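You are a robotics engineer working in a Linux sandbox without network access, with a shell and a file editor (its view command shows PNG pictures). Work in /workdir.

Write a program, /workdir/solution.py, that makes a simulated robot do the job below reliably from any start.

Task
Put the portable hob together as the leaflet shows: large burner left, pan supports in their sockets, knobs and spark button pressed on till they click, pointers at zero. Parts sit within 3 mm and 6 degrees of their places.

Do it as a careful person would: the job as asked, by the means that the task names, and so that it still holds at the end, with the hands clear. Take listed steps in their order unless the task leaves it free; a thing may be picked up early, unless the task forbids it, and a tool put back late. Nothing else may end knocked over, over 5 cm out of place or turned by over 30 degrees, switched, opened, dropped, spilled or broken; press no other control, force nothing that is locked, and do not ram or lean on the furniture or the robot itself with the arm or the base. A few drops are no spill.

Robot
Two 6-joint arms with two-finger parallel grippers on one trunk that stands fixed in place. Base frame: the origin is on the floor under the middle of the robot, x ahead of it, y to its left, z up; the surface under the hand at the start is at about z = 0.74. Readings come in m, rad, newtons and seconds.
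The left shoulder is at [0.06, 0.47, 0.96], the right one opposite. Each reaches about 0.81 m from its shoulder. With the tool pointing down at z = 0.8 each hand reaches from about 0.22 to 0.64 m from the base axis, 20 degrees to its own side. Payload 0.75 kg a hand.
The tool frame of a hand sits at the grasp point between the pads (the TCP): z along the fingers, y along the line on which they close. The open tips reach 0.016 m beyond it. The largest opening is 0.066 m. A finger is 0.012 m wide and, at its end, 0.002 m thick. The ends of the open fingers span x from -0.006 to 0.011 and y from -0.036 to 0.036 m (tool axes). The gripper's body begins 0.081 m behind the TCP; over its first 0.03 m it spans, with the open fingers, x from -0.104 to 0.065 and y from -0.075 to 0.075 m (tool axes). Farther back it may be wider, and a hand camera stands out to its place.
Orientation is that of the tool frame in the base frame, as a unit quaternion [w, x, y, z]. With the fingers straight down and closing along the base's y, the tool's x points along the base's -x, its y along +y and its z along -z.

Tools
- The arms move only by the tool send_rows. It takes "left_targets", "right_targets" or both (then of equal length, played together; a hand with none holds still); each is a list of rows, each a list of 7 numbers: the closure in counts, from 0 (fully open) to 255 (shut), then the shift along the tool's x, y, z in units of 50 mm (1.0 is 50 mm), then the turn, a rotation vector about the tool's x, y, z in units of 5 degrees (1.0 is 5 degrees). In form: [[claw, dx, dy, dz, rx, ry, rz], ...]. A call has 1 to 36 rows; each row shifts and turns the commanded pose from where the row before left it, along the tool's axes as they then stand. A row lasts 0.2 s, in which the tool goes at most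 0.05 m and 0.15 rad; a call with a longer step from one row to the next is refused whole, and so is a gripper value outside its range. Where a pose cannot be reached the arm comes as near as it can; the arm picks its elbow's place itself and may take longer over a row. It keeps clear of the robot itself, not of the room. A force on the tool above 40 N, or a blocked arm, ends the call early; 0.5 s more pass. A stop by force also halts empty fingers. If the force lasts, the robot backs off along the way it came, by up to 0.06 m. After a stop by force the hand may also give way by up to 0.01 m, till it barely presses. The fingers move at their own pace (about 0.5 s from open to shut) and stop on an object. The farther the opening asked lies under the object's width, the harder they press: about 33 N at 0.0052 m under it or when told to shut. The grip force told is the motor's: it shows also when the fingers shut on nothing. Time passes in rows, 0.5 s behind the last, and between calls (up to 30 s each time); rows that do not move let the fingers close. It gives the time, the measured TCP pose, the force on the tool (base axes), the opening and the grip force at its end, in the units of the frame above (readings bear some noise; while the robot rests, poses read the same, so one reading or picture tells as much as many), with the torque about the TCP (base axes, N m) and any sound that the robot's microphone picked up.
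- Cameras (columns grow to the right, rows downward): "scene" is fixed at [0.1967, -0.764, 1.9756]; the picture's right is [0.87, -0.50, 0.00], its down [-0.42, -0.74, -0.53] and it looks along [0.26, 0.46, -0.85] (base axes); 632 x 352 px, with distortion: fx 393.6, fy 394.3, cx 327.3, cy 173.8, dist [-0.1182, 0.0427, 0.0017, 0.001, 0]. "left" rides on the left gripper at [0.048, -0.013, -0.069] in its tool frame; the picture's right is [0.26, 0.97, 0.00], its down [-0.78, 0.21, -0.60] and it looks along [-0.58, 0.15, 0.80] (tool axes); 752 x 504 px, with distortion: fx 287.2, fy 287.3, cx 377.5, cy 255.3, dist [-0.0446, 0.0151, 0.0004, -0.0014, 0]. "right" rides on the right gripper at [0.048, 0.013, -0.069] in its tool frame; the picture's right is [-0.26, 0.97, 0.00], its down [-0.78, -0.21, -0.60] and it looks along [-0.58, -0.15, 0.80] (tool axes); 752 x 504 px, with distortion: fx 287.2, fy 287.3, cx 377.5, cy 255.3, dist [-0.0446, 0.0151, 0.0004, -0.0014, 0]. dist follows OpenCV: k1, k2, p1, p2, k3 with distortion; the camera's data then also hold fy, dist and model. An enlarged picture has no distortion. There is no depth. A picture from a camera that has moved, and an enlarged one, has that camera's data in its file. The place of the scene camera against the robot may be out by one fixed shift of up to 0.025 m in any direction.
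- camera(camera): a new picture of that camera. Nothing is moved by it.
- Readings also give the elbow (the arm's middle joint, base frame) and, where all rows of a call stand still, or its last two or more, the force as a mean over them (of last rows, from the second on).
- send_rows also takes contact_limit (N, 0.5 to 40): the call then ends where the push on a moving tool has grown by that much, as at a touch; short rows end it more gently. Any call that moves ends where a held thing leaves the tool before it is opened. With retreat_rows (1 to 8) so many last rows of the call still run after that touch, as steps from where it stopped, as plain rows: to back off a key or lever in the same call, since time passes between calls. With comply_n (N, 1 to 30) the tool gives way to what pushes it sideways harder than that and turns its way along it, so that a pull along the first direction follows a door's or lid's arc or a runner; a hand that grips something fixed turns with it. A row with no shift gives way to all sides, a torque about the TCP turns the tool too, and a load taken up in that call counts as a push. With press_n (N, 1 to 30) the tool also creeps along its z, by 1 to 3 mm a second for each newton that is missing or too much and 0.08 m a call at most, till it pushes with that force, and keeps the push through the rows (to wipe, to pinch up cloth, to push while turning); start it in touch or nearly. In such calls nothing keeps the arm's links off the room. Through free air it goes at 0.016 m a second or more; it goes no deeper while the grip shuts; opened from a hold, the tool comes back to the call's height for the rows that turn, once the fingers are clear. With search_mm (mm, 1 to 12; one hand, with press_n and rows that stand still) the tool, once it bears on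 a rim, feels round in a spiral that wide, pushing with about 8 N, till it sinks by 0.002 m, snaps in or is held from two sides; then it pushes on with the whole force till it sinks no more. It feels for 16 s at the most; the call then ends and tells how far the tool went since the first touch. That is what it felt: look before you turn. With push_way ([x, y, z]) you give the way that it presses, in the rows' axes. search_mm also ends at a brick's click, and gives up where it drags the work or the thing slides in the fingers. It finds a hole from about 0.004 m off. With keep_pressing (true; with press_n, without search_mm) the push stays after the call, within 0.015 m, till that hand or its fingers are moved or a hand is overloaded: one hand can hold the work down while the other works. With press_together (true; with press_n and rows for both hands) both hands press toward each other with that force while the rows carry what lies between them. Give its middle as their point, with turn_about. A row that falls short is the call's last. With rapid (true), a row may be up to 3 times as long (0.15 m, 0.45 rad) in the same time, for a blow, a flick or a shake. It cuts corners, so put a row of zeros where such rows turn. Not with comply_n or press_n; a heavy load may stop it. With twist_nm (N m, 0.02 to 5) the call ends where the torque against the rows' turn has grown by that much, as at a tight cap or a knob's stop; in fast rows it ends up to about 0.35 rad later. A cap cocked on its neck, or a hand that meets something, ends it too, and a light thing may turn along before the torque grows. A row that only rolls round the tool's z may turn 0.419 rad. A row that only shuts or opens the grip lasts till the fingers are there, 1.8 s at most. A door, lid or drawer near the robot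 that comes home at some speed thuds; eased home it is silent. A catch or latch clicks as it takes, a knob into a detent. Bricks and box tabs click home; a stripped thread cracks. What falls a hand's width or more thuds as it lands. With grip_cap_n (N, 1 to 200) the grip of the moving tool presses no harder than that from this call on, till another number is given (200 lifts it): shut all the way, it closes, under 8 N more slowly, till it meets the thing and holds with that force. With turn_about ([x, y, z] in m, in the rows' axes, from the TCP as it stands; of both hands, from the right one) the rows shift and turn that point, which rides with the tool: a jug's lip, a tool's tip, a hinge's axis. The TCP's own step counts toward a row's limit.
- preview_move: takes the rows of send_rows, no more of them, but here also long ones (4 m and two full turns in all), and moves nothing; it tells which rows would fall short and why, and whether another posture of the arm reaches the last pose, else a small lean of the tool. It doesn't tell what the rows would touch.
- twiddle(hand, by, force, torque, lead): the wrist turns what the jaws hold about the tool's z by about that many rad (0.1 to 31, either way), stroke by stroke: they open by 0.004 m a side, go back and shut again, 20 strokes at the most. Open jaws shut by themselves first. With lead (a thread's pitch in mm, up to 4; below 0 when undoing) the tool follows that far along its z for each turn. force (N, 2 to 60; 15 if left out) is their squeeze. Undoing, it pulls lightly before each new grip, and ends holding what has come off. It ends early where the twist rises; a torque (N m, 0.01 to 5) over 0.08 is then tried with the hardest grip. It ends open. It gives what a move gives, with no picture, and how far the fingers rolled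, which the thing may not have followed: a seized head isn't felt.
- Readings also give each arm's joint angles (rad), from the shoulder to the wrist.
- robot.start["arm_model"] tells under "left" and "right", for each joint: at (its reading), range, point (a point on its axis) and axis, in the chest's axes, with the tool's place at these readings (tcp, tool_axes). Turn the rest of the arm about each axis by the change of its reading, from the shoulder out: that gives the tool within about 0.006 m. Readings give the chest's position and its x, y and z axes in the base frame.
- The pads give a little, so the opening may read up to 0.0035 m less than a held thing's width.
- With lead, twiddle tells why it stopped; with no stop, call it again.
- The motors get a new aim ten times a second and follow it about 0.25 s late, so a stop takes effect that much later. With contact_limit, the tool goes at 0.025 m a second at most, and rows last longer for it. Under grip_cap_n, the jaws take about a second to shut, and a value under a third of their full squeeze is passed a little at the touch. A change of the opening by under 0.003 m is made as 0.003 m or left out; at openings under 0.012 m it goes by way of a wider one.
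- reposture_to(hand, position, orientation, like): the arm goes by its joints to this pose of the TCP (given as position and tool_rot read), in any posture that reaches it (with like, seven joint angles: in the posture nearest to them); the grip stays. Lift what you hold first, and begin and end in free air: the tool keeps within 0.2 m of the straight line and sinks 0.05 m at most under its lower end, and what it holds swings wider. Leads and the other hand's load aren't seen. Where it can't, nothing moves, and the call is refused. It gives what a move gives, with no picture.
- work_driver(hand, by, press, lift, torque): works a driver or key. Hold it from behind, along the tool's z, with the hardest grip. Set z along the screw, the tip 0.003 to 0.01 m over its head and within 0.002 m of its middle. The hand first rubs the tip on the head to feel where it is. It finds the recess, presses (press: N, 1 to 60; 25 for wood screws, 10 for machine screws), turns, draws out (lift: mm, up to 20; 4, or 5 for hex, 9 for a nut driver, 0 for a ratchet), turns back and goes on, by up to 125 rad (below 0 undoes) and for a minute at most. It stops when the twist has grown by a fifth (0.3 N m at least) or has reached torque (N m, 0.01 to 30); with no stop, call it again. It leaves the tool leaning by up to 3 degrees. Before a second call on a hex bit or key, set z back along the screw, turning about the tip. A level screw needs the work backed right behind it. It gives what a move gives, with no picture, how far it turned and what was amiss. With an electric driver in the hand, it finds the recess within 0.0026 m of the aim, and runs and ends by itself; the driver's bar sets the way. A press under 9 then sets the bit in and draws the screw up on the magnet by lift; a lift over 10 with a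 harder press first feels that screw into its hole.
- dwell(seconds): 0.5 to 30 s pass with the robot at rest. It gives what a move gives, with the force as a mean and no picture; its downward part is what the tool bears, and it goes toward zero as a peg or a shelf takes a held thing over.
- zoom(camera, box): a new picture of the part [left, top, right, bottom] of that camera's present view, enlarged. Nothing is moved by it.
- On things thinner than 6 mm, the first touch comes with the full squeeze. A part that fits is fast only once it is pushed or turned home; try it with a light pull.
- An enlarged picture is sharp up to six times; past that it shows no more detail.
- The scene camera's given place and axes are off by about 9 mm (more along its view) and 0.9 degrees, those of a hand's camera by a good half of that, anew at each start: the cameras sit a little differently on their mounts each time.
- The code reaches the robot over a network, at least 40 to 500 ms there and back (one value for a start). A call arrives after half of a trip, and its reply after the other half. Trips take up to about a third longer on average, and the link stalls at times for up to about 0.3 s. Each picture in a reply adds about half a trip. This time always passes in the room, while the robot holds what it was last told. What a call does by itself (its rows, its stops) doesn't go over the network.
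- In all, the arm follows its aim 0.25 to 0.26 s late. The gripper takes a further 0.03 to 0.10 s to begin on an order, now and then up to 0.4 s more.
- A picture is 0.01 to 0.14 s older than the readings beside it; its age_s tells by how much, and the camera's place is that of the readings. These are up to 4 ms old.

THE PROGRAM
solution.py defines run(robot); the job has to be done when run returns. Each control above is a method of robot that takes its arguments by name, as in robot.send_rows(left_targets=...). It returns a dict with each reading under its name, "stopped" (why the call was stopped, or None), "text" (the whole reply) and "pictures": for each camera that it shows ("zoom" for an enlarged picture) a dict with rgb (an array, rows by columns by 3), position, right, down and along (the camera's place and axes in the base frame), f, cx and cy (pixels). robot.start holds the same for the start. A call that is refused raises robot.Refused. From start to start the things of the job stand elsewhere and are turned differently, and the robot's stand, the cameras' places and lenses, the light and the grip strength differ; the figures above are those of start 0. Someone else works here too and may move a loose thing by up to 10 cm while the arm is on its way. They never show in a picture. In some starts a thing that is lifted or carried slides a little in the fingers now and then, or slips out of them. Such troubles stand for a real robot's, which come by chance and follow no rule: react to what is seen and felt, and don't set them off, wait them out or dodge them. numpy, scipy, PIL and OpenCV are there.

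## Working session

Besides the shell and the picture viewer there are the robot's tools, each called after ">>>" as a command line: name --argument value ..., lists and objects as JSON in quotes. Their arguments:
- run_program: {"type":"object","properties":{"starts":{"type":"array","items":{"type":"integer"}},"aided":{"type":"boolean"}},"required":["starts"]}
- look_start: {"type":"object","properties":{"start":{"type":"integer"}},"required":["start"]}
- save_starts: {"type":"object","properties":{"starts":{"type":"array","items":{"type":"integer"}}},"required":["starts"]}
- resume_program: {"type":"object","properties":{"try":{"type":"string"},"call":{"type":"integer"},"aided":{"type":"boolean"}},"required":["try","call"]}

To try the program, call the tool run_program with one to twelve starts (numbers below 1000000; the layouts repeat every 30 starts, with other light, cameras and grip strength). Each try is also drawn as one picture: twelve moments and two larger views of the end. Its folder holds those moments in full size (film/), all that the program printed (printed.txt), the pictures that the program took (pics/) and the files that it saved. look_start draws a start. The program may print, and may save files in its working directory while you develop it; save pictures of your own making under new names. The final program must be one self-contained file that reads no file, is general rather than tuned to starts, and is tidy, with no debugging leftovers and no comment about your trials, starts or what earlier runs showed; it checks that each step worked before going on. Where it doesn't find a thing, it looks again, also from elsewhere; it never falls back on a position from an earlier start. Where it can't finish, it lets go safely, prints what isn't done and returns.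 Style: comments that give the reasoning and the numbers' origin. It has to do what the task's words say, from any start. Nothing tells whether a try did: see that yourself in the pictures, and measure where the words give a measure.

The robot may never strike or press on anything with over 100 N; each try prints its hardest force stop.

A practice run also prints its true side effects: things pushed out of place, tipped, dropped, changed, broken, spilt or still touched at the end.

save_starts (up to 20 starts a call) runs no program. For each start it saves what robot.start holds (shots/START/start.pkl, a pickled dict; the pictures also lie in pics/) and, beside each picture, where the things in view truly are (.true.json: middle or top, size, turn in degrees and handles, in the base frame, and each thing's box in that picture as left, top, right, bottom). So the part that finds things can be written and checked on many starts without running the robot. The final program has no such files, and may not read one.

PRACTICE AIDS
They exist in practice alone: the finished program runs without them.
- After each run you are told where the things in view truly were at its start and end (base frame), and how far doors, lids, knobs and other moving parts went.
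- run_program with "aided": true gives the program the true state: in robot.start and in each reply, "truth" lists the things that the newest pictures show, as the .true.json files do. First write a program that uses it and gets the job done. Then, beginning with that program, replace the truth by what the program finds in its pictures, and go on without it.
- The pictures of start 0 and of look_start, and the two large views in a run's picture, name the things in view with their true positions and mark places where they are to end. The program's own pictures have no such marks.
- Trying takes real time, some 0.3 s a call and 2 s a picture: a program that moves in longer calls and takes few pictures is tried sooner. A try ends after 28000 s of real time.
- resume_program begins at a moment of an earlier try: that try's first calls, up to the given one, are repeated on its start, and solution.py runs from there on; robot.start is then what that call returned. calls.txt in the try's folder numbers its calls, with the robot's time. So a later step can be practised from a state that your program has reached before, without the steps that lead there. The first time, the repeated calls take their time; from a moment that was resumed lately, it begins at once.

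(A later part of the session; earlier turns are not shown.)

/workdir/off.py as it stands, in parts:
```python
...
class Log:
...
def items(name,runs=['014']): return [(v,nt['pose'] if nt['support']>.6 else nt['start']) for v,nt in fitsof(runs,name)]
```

```bash
cd /workdir && cat x5.py t.py off.py ov.py tr.py; ls runs runs/015*; cat runs/015*start3*/log.txt | grep -v "fit hob\|^  File\|^    " | tail -120
```

```text
def main(robot):
    instrument(robot); job=Job(robot); job.prepare(); checkpoint(job,robot)
    rng=np.random.default_rng(START)
    for i in ([2,3,10,11,12] if START%2 else [4,5,6,7,8]):
        part=job.room.parts[i]; arm=job.arms[START%2]; seen=[]
        if part.pose is None: continue
        for k in range(5):
            mid=part.pose[:3,3]+UP*part.kind.height/2
            q,_=job.room.vantages(arm,mid,[125,150] if i!=8 else [190,220],22)
            d=unit(arm.camera_at(q)[:,:3,3]-mid)
            nov=np.min([norm(d-s) for s in seen],0) if seen else d[:,2]
            j=np.argmax(nov-.12*norm(q-arm.q)); seen.append(d[j]); job.travel(arm,q[j])
            v=arm.look(apply(part.pose,ring_points(part.kind.radius+22,part.kind.height/2,12))); locate(v,part.kind,part.pose,4)
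def run(robot): dev(main,robot)
from off import *
import time
class FR: pass
def truth(s):
    T={}
    for c in('scene','left','right'):
        for t in json.load(open(f'shots/{s}/pics/000_{c}.true.json'))['things']: T[(t['name'],tuple(t['centre']))]=t
    return list(T.values())
def setup(s):
    r=FR(); r.start=pickle.load(open(f'shots/{s}/start.pkl','rb')); arms=[Arm(r,'left'),Arm(r,'right')]; room=Room(); tr=truth(s)
    h=[t for t in tr if t['name']=='portable hob'][0]
    room.hob=shift(h['centre'][0]*1e3,h['centre'][1]*1e3,HOB_TOP)@turn(2,(h['yaw']+90)*DEG)@shift(23,0,0)
    for p in room.parts:
        key={'knob':'hob knob'}.get(p.name.split(' ',1)[1],p.name.split(' ',1)[1] if p.name.split()[0] in('left','right') else p.name)
        t=[t for t in tr if t['name']==key][0]; tr.remove(t)
        p.pose=shift(t['centre'][0]*1e3,t['centre'][1]*1e3,t['foot_top_z'][0]*1e3)@turn(2,(t['yaw']+90+45*(key=='pan support'))*DEG)
    return arms,room
if __name__=='__main__':
  for s in (0,):
    arms,room=setup(s)
    for p in room.parts:
        goal=room.hob@p.seat;t=time.time();out=[]
        def show(a,src,dst):
            c,h1,h2=room.plan(a,p,src,dst)
            if not np.isfinite(c): return f'{a.side} -'
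            G1,G2=src@h1,dst@h2
            f=lambda G:'az%4.0f lean%3.0f %s'%(np.arctan2(G[1,2],G[0,2])/DEG,np.arccos(-G[2,2])/DEG,'top' if G[2,0]>0 else 'bot')
            return f'{a.side} {c:.1f} {f(G1)} -> {f(G2)}'
        print(p.name,[show(a,p.pose,goal) for a in arms],round(time.time()-t,2))
        st=room.hob@(shift(0,LEFT,0) if p.kind.__class__ in(Liner,Head) else shift(-110,45,0))
        if p.name in('right drip liner','small burner head','right knob','spark button'): print('    via',show(arms[0],p.pose,st),'|',show(arms[1],st,goal))
        p.pose=goal@turn(2,np.pi/4*isinstance(p.kind,Support))
from lib import *
import pickle,json,os,glob
np.set_printoptions(precision=2,suppress=True,linewidth=220)
class Log:
    def __init__(s,d):
        s.d=d if os.path.isdir(d) else glob.glob(f'/workdir/runs/{d}*')[0]; x=pickle.load(open(s.d+'/log.pkl','rb')); s.start=x['start']; s.log=x['log']; s.notes=x['notes']; s.by={l[0]:l for l in s.log}
        s.files=sorted(glob.glob(s.d+'/pics/*_zoom.png')); zs=[l[0] for l in s.log if l[1]=='zoom']; s.file=dict(zip(zs,s.files[-len(zs):] if zs else []))
    def pic(s,n):
        p=dict(s.by[n][3]['pictures']['zoom']); p['rgb']=cv2.imread(s.file[n])[...,::-1].copy(); return p
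def draw(rgb,pts,col=(0,255,0),scale=1,gamma=1):
    im=np.clip(rgb,0,255); im=(255*(im/255.)**gamma).astype(np.uint8); im=cv2.resize(im,None,fx=scale,fy=scale,interpolation=cv2.INTER_CUBIC)
    for u in np.asarray(pts).reshape(-1,2):
        if np.all(np.abs(u)<5000): cv2.circle(im,tuple(np.round(((u+0.5)*scale-0.5)*16).astype(int)),14,col,-1,cv2.LINE_AA,4)
    return im
def tile(ims,cols,out='/workdir/v/m.png',scale=1):
    h=max(i.shape[0] for i in ims);w=max(i.shape[1] for i in ims);M=np.zeros((h*((len(ims)+cols-1)//cols),w*cols,3),np.uint8)
    for k,i in enumerate(ims): M[k//cols*h:k//cols*h+i.shape[0],k%cols*w:k%cols*w+i.shape[1]]=i
    if scale!=1: M=cv2.resize(M,None,fx=scale,fy=scale,interpolation=cv2.INTER_AREA)
    cv2.imwrite(out,M[...,::-1])
def fitshape(views,shape,x0,free,reach=(3,2,1.5),show=True):
    """views: (view,pose); shape(x,eye)->outline; returns x"""
    x=np.array(x0,float); free=np.array(free)
    for rc in reach:
        data=[]
        for v,T in views:
            eye=apply(inv(T),v.eye); o=moved(T,shape(x,eye)); m=v.sees(o[:,:3])
            if m.sum()<6: continue
            pix,n,clear=v.edges(o[m],rc); m[m]=clear; data.append((v,T,eye,m,pix[clear],n[clear]))
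        def res(y):
            z=x.copy(); z[free]=y
            return np.concatenate([np.sum((v.project(apply(T,shape(z,eye)[m,:3]))-pix)*n,1) for v,T,eye,m,pix,n in data])
        s=least_squares(res,x[free],loss='cauchy',f_scale=.4,diff_step=1e-4,x_scale=1); x[free]=s.x
    if show: print(x,'n',len(s.fun),'inl %.2f'%np.mean(np.abs(s.fun)<.8),'med %.2f'%np.median(np.abs(s.fun)))
    return x
def getview(L,n):
    nt=[x for x in L.notes if x['n']==n and x['kind']=='look'][0]
    v=View(L.pic(n),nt['camera'],[(nt['grip'],partial(hidden_by,s)) for s in finger_solids(nt['opening'])]); v.note=nt; v.n=n; return v
KINDS={type(p.kind).__name__+str(int(p.kind.radius)):p.kind for p in kit()}
def fitsof(runs,name,spot=False,minsup=0):
    for r in runs:
        for d in sorted(glob.glob('/workdir/runs/'+r+'*')):
            L=Log(d); last={}
            for nt in L.notes:
                if nt['kind']=='fit' and nt['name']==name and nt['spot']==spot and nt['support']>=minsup: last[nt['n'],tuple(np.round(nt['pose'][:2,3]/30)) if spot else 0]=nt
            for (n,_),nt in last.items():
                v=getview(L,n); v.tag=os.path.basename(d)[4:]+':%d'%n; yield v,nt
def show(v,fit,text='',crop=True):
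    o=fit.outline(); u=v.project(o[:,:3]); rgb=v.rgb
    k=1
    if crop and len(u):
        c=(u.max(0)+u.min(0))/2; h=max(np.ptp(u,axis=0).max()*.62,20); k=190/h
        rgb=cv2.warpAffine(rgb,np.array([[k,0,190-k*c[0]],[0,k,190-k*c[1]]]),(380,380),flags=cv2.INTER_CUBIC); u=(u-c)*k+190
    im=draw(rgb,u,gamma=.7); cv2.putText(im,'%s %.2f %d %s'%(getattr(v,'tag',''),fit.support,fit.count,text),(4,16),0,.5,(255,255,0),1,cv2.LINE_AA); return im
def bundle(items,shape,x0,level,yaw=False,sharp=3,rounds=3,names=None,zs=1.):
    """items: (view,start); shape(x,eye)->outline with fixed length or (outline,mask)"""
    from scipy.sparse import lil_matrix
    x=np.array(x0,float); items=[(v.reduced(sharp/v.scale(T[:3,3])),shift(T[0,3],T[1,3],level)@turn(2,yaw_of(T))) for v,T in items]
    sig=np.array([.006,.006,.1 if yaw else 1e-3,5,5,zs])
    def sh(x,e):
        o=shape(x,e); return o if isinstance(o,tuple) else (o,np.ones(len(o),bool))
    for r in range(rounds):
        fits=[Fit(v,lambda e:(lambda o,m:o[m])(*sh(x,e)),T,sig*[1,1,.5,.6,.6,1]) for v,T in items]; data=[]
        for (v,T),f in zip(items,fits):
            if f.support<(.3 if r==0 else .5): continue
            e=apply(inv(f.pose),v.eye); o,m=sh(x,e); o=moved(f.pose,o); m=m&v.sees(o[:,:3]); pix,n,c=v.edges(o[m],4 if r==0 else 2.5); m[m]=c; data.append((v,T,vector_of(inv(T)@f.pose),e,m,pix[c],n[c]))
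        def res(y):
            out=[]
            for i,(v,T,_,e,m,pix,n) in enumerate(data):
                p=y[len(x)+6*i:][:6]; out+=[np.sum((v.project(apply(T@pose_of(p),sh(y[:len(x)],e)[0][m,:3]))-pix)*n,1),p/sig*.6]
            return np.concatenate(out)
        S=lil_matrix((sum(d[4].sum()+6 for d in data),len(x)+6*len(data))); S[:,:len(x)]=1; k=0
        for i,d in enumerate(data): n=d[4].sum()+6; S[k:k+n,len(x)+6*i:len(x)+6*i+6]=1; k+=n
        s=least_squares(res,np.r_[x,np.concatenate([d[2] for d in data])],jac_sparsity=S,loss='soft_l1',f_scale=.5,x_scale='jac',max_nfev=25); x=s.x[:len(x)]
    print(' '.join('%s=%.2f'%a for a in zip(names.split(),x)),'| views',len(data),'med %.2f'%np.median(np.abs(s.fun)),'sup',np.round(np.percentile([f.support for f in fits],[0,25,50]),2),'z sd %.2f'%np.std(s.x[len(x)+5::6]))
    return x,[(v,f) for (v,T),f in zip(items,fits)]
def items(name,runs=['014']): return [(v,nt['pose'] if nt['support']>.6 else nt['start']) for v,nt in fitsof(runs,name)]
"""python ov.py RUN cols scale n n ... : pictures with the fitted outlines; n may be a:b"""
import sys
from off import *
def overlay(L,n,plain=False):
    im=L.pic(n)['rgb']; im=(255*(im/255.)**.75).astype(np.uint8); y=16
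    for nt in L.notes:
        if nt['n']==n and nt['kind']=='fit' and not plain and (not nt['spot'] or nt['support']>.5):
            col=(0,255,255) if 'hob' in nt['name'] else (0,255,0) if nt['support']>.65 else (255,0,255)
            im=draw(im,nt['pix'],col); y+=18; cv2.putText(im,'%s %.2f %d'%(nt['name'],nt['support'],nt['count']),(4,y),0,.55,(255,255,0),1,cv2.LINE_AA)
    cv2.putText(im,str(n),(4,16),0,.6,(255,255,0),2,cv2.LINE_AA); return im
if __name__=='__main__':
    ims=[]
    for a in sys.argv[3:]:
        if 'start' in a: L=Log(a); continue
        if ':' in a: lo,hi=map(int,a.split(':')); ims+=[overlay(L,n) for n in sorted(L.file) if lo<=n<=hi]
        else: ims.append(overlay(L,int(a.rstrip('p')),a.endswith('p')))
    tile(ims,int(sys.argv[1]),scale=float(sys.argv[2]))
"""python tr.py RUN a:b name name.. : truth at pictures"""
import sys
from off import *
L=Log(sys.argv[1]); lo,hi=map(int,sys.argv[2].split(':'))
for n in sorted(L.file):
    if lo<=n<=hi:
        print(n,' | '.join('%s %s t%s y%d z%s'%(t['name'][:14],[round(1e3*v) for v in t['centre'][:2]],t['tilt'],t['yaw'],[round(1e3*v) for v in t['foot_top_z']]) for t in L.by[n][3]['truth'] if any(k in t['name'] for k in sys.argv[3:]) and 'board' not in t['name']))
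runs:
002_start1
004_start13
005_start0
006_start0
007_start3
007_start7
008_start0
009_start0
009_start13
009_start21
009_start5
010_start0
010_start21
011_start0
012_start0
012_start1
012_start2
012_start4
013_start0
013_start1
013_start2
013_start4
014_start6
014_start7
014_start8
014_start9
015_start0
015_start1
015_start2
015_start3

runs/015_start0:
calls.txt
ck120.pkl
ck45.pkl
ck64.pkl
ck68.pkl
ck88.pkl
film
film.png
log.pkl
log.txt
pics
printed.txt
solution.py

runs/015_start1:
calls.txt
ck108.pkl
ck112.pkl
ck57.pkl
ck77.pkl
film
film.png
log.pkl
log.txt
pics
printed.txt
solution.py

runs/015_start2:
calls.txt
ck159.pkl
ck43.pkl
ck70.pkl
ck90.pkl
film
film.png
log.pkl
log.txt
pics
printed.txt
solution.py

runs/015_start3:
calls.txt
ck112.pkl
ck116.pkl
ck135.pkl
ck41.pkl
ck65.pkl
film
film.png
log.pkl
log.txt
pics
printed.txt
solution.py
n52 t157   mv l 1 by [  1.5   3.1 -15.2] err [ 0.9  3.1 -4.7] dq [ 4  9 -4 -3  7  4] F [-2  3  1] w 10.9
n53 t157   fit Knob18 sup 1.00 n 69 d [ 0.2 -1.1 -0.3] [-0.   0.   0.3]
n53 t157  held vs seat [ 0.7 -0.8 -0.   0.7  2.2 22.5]
n54 t159   mv l 1 by [-0.3 -1.9 -5.5] err [-0.4 -0.9 -0.2] dq [ -2   8 -14   3   7   4] F [-6 10  0] w 10.9
n55 t159   fit Knob18 sup 0.99 n 69 d [ 0.1 -0.1  0. ] [ 0.  0. -0.]
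n55 t159  held vs seat [ 0.4 -0.1 -0.1 -0.7  0.2 16.4]
n56 t163   mv l 2 by [  0.8   0.  -17.4] err [-0.4  0.   3.5] dq [-1 -8  5  0  2  3] F [-1  0  6] w 10.9
n57 t163   fit Knob18 sup 0.74 n 52 d [-0.4  1.9  0.2] [-0.3 -0.1 -0.2]
n57 t163  held vs seat [-0.4  1.8 -0.1  0.2 -0.4  2.4]
n58 t165  push 8 [470.41 -17.16 818.75] [ 0.7 -0.1 11.1]
  call 59 send_rows None ['heard: snap']
n59 t167  push 16 [470.17 -16.8  818.05] [-1.4  4.7 15.9]
n60 t169  push 24 [470.38 -16.5  818.52] [-1.8  3.2 25. ]
n61 t171  push 31 [470.03 -16.09 818.74] [ 4.4 -7.  32.8]
n62 t173   mv l 1 by [0. 0. 0.] err [ 0.6 -1.2 -0.7] dq [ 0  4 -5  0 -4  2] F [ 4 -6 -1] w 10.9
n63 t174  opening (25.0,) 24.7 0.1
n64 t176   mv l 1 by [ 0.  -0.  31.9] err [-0.3  0.5 -2.2] dq [0 3 1 0 0 1] F [  8 -13  -2] w 24.7
n65 t176   fit Knob18 sup 0.79 n 66 d [ 0.1 -1.4 -0.2] [ 0.3  0.5 -0.9]
n65 t176 INSPECT left knob aside 0.0 above 1.4 turned 0.5 [469.8  -17.51 797.33]
CHECKPOINT 65
n65 t176 ROUTE spark button left az  55 lean 40 top -> az -43 lean 40 top [-120.    0.    0.]
n66 t185   mv l 3 by [ -7.1 233.2 -59. ] err [-0.   0.8 -0.4] dq [ 0 -2  6  5 -4 -2] F [ 1 -1  3] w 31.7
n67 t185   fit Button9 sup 0.89 n 64 d [ 0.2 -0.1  0. ] [0.1 3.7 3.9]
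n68 t186   mv l 1 by [  0.1   3.  -14.7] err [0.1 0.7 0. ] dq [ 0 -1  5  5 -2 -5] F [ 1 -1  3] w 31.7
n69 t186   fit Button9 sup 0.92 n 66 d [ 0.2 -0.1 -0. ] [0.3 0.1 0.7]
n70 t189   mv l 1 by [  0.1  -0.6 -17.4] err [-0.4  1.2 -0.5] dq [-1  3  1  4  4 -4] F [-4  3  3] w 31.7
n71 t190  opening (0,) 16.9 32.7
n72 t192   mv l 1 by [ 0. -0. 20.] err [-1.2  2.  -3.1] dq [0 7 1 2 4 3] F [ 5 -6 -5] w 16.9
n73 t198   mv l 3 by [  13. -331.   73.] err [1.1 2.6 0.2] dq [  2 -10  18   7  -8  -3] F [0 0 3] w 16.9
n74 t198   fit Button9 sup 0.88 n 49 d [0.3 0.2 0. ] [-0.7  0.8  0.3]
n74 t198  held vs seat [ 0.5  0.4  0.1 -5.2  2.5 38. ]
n75 t201   mv l 1 by [ -3.1  -4.7 -12. ] err [ 0.4  1.  -0.5] dq [ 1 -3  8  1 -5 -4] F [-5  9  1] w 16.9
n76 t201   fit Button9 sup 0.88 n 49 d [-0.2 -0.  -0. ] [ 0. -0.  0.]
n76 t201  held vs seat [-0.2 -0.2  0.2 -1.2  0.3 26. ]
n77 t203   mv l 1 by [-0.5 -1.1 -9. ] err [1.  0.1 1.6] dq [ 1 -4  5  5 -7 -7] F [0 2 2] w 16.9
n78 t203   fit Button9 sup 0.76 n 44 d [ 4.2 -8.  -0.8] [ 2.4  1.2 -0.9]
n78 t203  held vs seat [ 4.4 -8.2 -0.6  2.4  2.1 17.1]
n79 t207   mv l 2 by [ -8.9  13.  -18.5] err [1.6 0.6 1.1] dq [  2 -11  22   6 -17  -4] F [-1  3  2] w 16.9
n80 t207   fit Button9 sup 0.83 n 48 d [-0.9  0.3 -0. ] [ 0.2 -0.2  0. ]
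n80 t207  held vs seat [ -0.5   0.2  -0.  -11.   -8.   -0.2]
n81 t211   mv l 1 by [ 0.  -0.  34.2] err [-0.4  1.1 -5.1] dq [ 0  8 -2  1  3  3] F [ 4 -6 -4] w 16.9
n82 t211   fit Button9 sup 0.81 n 47 d [-0.6 -0.4 -0.1] [ 0.1 -0.2  0.2]
n82 t211  held vs seat [ -0.3  -0.8  -0.3 -11.6  -8.6  31. ]
n83 t213   mv l 1 by [ 0.3 -2.4 -5.9] err [-0.4  0.3  0.7] dq [ 0 -3  3 -1  2 -4] F [-7 10  0] w 16.9
n84 t213   fit Button9 sup 0.86 n 50 d [-0.6 -0.2 -0.1] [ 0.1 -0.1 -0.2]
n84 t213  held vs seat [ -0.8  -0.2   0.2 -10.7  -8.3  24. ]
n85 t215   mv l 1 by [ 0.6 -2.1 -7.7] err [ 1.3  0.4 -1.2] dq [ 1  4 -4  2 -1 -1] F [-6 10  1] w 16.9
n86 t215   fit Button9 sup 0.84 n 49 d [0.2 0.2 0.1] [-0.1  0.1  0. ]
n86 t215  held vs seat [ 0.2  0.2  0.1 -8.6 -6.9 15.6]
n87 t219   mv l 2 by [  0.2  -0.8 -16.9] err [0.8 0.3 3.4] dq [-1 -6  3 10  1 -6] F [-3  7  4] w 16.9
n88 t219   fit Button9 sup 0.86 n 51 d [0. 0. 0.] [-0.   0.   0.1]
n88 t219  held vs seat [ 0.5  0.   0.3 -8.3 -5.1  2. ]
n89 t222   mv l 1 by [ 0. -0. 32.] err [-0.   0.2 -0.6] dq [ 0 -3  8  2 -6 -2] F [  8 -12  -2] w 16.9
n90 t222   fit Button9 sup 0.76 n 44 d [ 0.1 -0.4 -0. ] [ 0.1 -0.   0.3]
n90 t222  held vs seat [ 1.6 -1.2  0.2 -8.6 -4.7 34.2]
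n91 t224   mv l 1 by [-3.1  1.3 -9.2] err [-0.5  0.3  1.4] dq [ -2 -18  34   9 -20  -3] F [-5  9  1] w 16.9
n92 t224   fit Button9 sup 0.79 n 46 d [-0.1 -0.4 -0.1] [ 0.1 -0.1  0.1]
n92 t224  held vs seat [ 0.3 -0.4 -0.4 -9.7 -8.9 26.1]
n93 t226   mv l 1 by [ 0.6  0.1 -9.9] err [ 0.3 -0.3  1.8] dq [ 0 -8 12  1 -9 -6] F [-2  6  2] w 16.9
n94 t226   fit Button9 sup 0.86 n 50 d [0.4 0.7 0.2] [-0.2  0.1 -0.4]
n94 t226  held vs seat [ 0.4  0.4  0.4 -9.9 -8.  17.2]
n95 t230   mv l 2 by [  0.9  -1.8 -18.5] err [-0.4 -4.4 12.9] dq [ -6 -17   1   9  -3  -4] F [-12  16  12] w 16.9
n96 t230   fit Button9 sup 0.70 n 40 d [-6.2 10.4  1.4] [-2.9 -1.6  0.6]
n96 t230  held vs seat [-5.1  9.7  1.3 -6.9 -8.2 12.2]
n97 t233   mv l 1 by [ 0.  -0.  21.8] err [ 0.4  0.3 -1.9] dq [ 0  7 -9  2  5  2] F [ 4 -8 -4] w 16.9
n98 t233   fit Button9 sup 0.88 n 50 d [-1.1  1.8  0.2] [-0.7 -0.4  0.6]
n98 t233  held vs seat [-5.4 11.   1.4 -7.3 -8.  34.3]
n99 t236   mv l 1 by [ 6.3 -6.6 -7.9] err [ 0.8  1.2 -0.4] dq [ 1 -2  7 10 -5 -8] F [  7 -12  -4] w 16.9
n100 t236   fit Button9 sup 0.86 n 49 d [ 0. -0. -0.] [-0.  -0.   0.1]
n100 t236  held vs seat [ 0.2 -0.  -0.  -0.9  0.4 25.2]
n101 t238   mv l 1 by [-0.5 -0.8 -8.2] err [ 1.1 -0.2  0.2] dq [  1   0   3   9 -10  -8] F [-6  8  2] w 16.9
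n102 t238   fit Button9 sup 0.84 n 49 d [-0.5 -0.4 -0.1] [ 0.1 -0.2  0.1]
n102 t238  held vs seat [-0.3 -0.5 -0.2 -0.1  0.4 15.8]
n103 t242   mv l 2 by [ -0.5  -0.1 -16.8] err [-0.7 -1.3  2.9] dq [-2 -6  6  7 -7 -7] F [-6  6  4] w 16.9
n104 t242   fit Button9 sup 0.88 n 51 d [0.2 0.1 0. ] [ 0.   0.1 -0.1]
n104 t242  held vs seat [ 0.5 -0.2  0.   0.6  0.7  1.8]
  call 105 send_rows None ['heard: snap']
n105 t244  push 8 [ 473.39 -109.43  805.86] [-0.2  1.  12.6]
n106 t246  push 16 [ 473.88 -109.23  806.43] [ 1.7  0.2 18.6]
n107 t248  push 24 [ 473.13 -109.19  806.03] [ 3.4 -4.6 26. ]
n108 t250  push 31 [ 472.98 -108.36  805.29] [ 6.2 -7.1 27.5]
n109 t252   mv l 1 by [0. 0. 0.] err [ 0.3 -0.6 -0.2] dq [-1  3 -4  7  0 -7] F [ 2 -4 -2] w 16.6
n110 t253  opening (32.0,) 31.7 0.0
n111 t255   mv l 1 by [ 0. -0. 31.] err [-0.1  0.4 -0.5] dq [ 0 -1  2  2  0 -2] F [  6 -11  -3] w 31.7
n112 t255   fit Button9 sup 0.97 n 70 d [-0.5  0.  -0. ] [-1.3  0.6 -2.2]
n112 t255 INSPECT spark button aside 0.3 above 0.4 turned 0.1 [ 473.03 -109.04  797.2 ]
CHECKPOINT 112
n112 t255 ROUTE right knob left az-153 lean 10 top -> az -98 lean 10 top [-120.  145.    0.]
n114 t270   mv l 3 by [ 38.6 290.1 -34.5] err [-0.4  0.3 -1.3] dq [-3 -2  8  8 -6  2] F [1 0 2] w 24.7
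n115 t270   fit Knob18 sup 0.08 n 6 d [-0.  -0.   0.3] [-0.4 -0.  -0. ]
SETBACK it is not where it was expected
Traceback (most recent call last):
<run_path>.Setback: it is not where it was expected
CHECKPOINT 116
n116 t270 ROUTE left pan support right az -45 lean 30 top -> az   2 lean 30 top [ 0. 90.  0.]
n117 t274   mv l 1 by [-181.4  241.4  230. ] err [ 1.5 -1.2  0.7] dq [-6  4 -6  3  0 -4] F [ 5 -1  3] w 24.7
n118 t281   mv r 1 by [ 246.7  -28.  -193. ] err [-0.4  0.2 -0.3] dq [ 0  0  0  2  1 -7] F [-5 -2  2] w 18.2
n119 t281   fit Support71 sup 0.70 n 143 d [-0.  0.  0.] [-0.7  0.6  0.1]
n120 t283   mv r 1 by [ -0.5  -0.3 -18.6] err [0.7 0.6 0.1] dq [ 0  2 -4  4  1 -6] F [1 1 2] w 18.2
n121 t283   fit Support71 sup 0.79 n 139 d [-0.   0.1 -0. ] [-0.3  0.1 -0.2]
n122 t286   mv r 1 by [ -1.   -0.7 -18.3] err [-0.6  0.5 -0.2] dq [ 0 -2  4  1 -4 -2] F [0 1 2] w 18.2
n123 t288  opening (0,) 4.4 32.7
n124 t290   mv r 1 by [ 0.   0.  14.5] err [-1.3 -0.7 -4.1] dq [ 0  9  0 -2  2  5] F [ 7  2 -6] w 4.4
n125 t294   mv r 3 by [-29.5 436.2  71.4] err [-0.1  0.   2.8] dq [ 0 -3 -3 -1  4  1] F [ 2  3 -1] w 4.4
n126 t294   fit Support71 sup 0.72 n 96 d [ 0.3 -0.4  0.5] [0.7 0.5 0.3]
n126 t294  held vs seat [ 0.2 -0.5  0.6  2.9  1.3 36.4]
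n127 t297   mv r 1 by [  1.2  -1.9 -16.1] err [-1.8 -1.5 -9. ] dq [-1 12  2  5  4 -5] F [-6 -6 -2] w 4.4
n128 t297   fit Support71 sup 0.75 n 101 d [ 0.  -0.1  0. ] [ 0.  0. -0.]
n128 t297  held vs seat [ 0.8  0.9  0.2 -2.4  2.8 10.1]
n129 t300   mv r 1 by [1.9 1.9 0.8] err [-1.1 -0.6 -4.4] dq [ 0  2  9  1 -5 -2] F [ 7  9 -4] w 4.4
n130 t300   fit Support71 sup 0.75 n 100 d [ 0. -0.  0.] [ 0.1 -0.  -0. ]
n130 t300  held vs seat [0.3 0.1 0.3 0.3 1.  7.1]
n131 t303   mv r 2 by [ 0.8 -0.1 -8.4] err [0.7 1.4 2.4] dq [ 0 -1 -5  3 -2  5] F [0 1 0] w 4.4
n132 t303   fit Support71 sup 0.72 n 97 d [ 0. -0.  0.] [0. 0. 0.]
n132 t303  held vs seat [-0.1 -0.5 -0.2  1.1 -0.8  1.4]
n133 t306  opening (18.0,) 18.5 0.1
n134 t308   mv r 1 by [ 0.  0. 31.] err [1.  1.7 5.1] dq [ 0 -3 -8  2  0 -3] F [ 9 10  0] w 18.5
n135 t308   fit Support71 sup 0.78 n 152 d [0.1 0.8 0. ] [-0.4  0.4 -1.1]
n135 t308 INSPECT left pan support aside 1.1 above 0.4 turned 0.2 [590.07 -14.92 797.21]
CHECKPOINT 135
```

View /workdir/runs/015_start3/film.png

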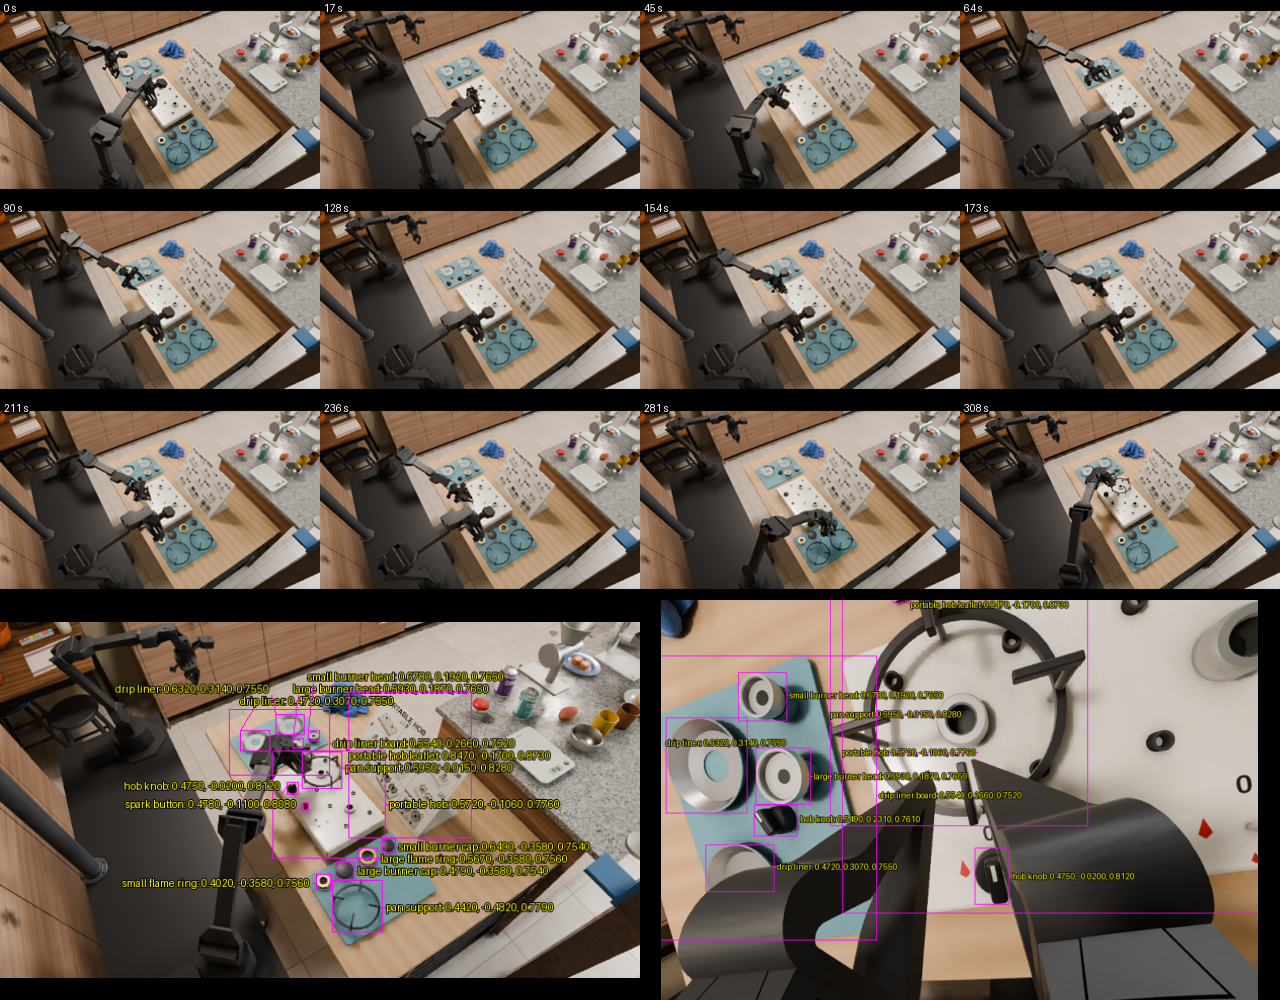

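```bash
cd /workdir && cat runs/015_start3/printed.txt | head -60; python - <<'E'
from off import *
L=Log('015_start3')
print(L.by[105][3]['text'])
print({k:v for k,v in L.by[105][3].items() if k not in('text','truth')})
E
```

```text
calls 135 cpu 59
time_s: 244.1
left_position: [0.4738, -0.1001, 0.8111]
left_tool_rot: [0.11, 0.848, -0.365, 0.367]
left_ft_force: [-0.2, 1.0, 12.6]
left_mean force: [-0.57, 0.62, 12.51]
left_ft_torque: [-0.13, 0.01, 0.03]
left_width: 0.0169
left_grasp_force: 33.0
left_joint angles: [1.004, 1.038, 0.0, 0.906, -0.48, 0.482, -2.608]
left_elbow: [0.2149, 0.2271, 1.0611]
right_position: [0.3359, -0.422, 1.049]
right_tool_rot: [0.061, 0.003, 0.998, 0.003]
right_ft_force: [0.8, 0.2, -0.7]
right_mean force: [0.3, 0.36, 0.01]
right_ft_torque: [0.01, -0.03, 0.0]
right_width: 0.066
right_grasp_force: 0.0
right_joint angles: [0.185, -0.34, 0.0, 1.962, -0.016, 1.4, 0.192]
right_elbow: [0.017, -0.478, 1.263]
left joints allow a turn about the tool's z of: [0.349, -5.585]
chest position: [-0.0001, 0.0002, 0.96]
chest axes: [[1.0, 0.0, 0.0002], [0.0, 1.0, -0.0001], [-0.0002, 0.0001, 1.0]]
heard: snap
{'stopped': None, 'time_s': 244.1, 'left_position': [0.4738, -0.1001, 0.8111], 'left_tool_rot': [0.11, 0.848, -0.365, 0.367], 'left_ft_force': [-0.2, 1.0, 12.6], 'left_mean force': [-0.57, 0.62, 12.51], 'left_ft_torque': [-0.13, 0.01, 0.03], 'left_width': 0.0169, 'left_grasp_force': 33.0, 'left_joint angles': [1.004, 1.038, 0.0, 0.906, -0.48, 0.482, -2.608], 'left_elbow': [0.2149, 0.2271, 1.0611], 'right_position': [0.3359, -0.422, 1.049], 'right_tool_rot': [0.061, 0.003, 0.998, 0.003], 'right_ft_force': [0.8, 0.2, -0.7], 'right_mean force': [0.3, 0.36, 0.01], 'right_ft_torque': [0.01, -0.03, 0.0], 'right_width': 0.066, 'right_grasp_force': 0.0, 'right_joint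 angles': [0.185, -0.34, 0.0, 1.962, -0.016, 1.4, 0.192], 'right_elbow': [0.017, -0.478, 1.263], "left joints allow a turn about the tool's z of": [0.349, -5.585], 'chest position': [-0.0001, 0.0002, 0.96], 'chest axes': [[1.0, 0.0, 0.0002], [0.0, 1.0, -0.0001], [-0.0002, 0.0001, 1.0]], 'heard': 'snap', 'pictures': {}}
```

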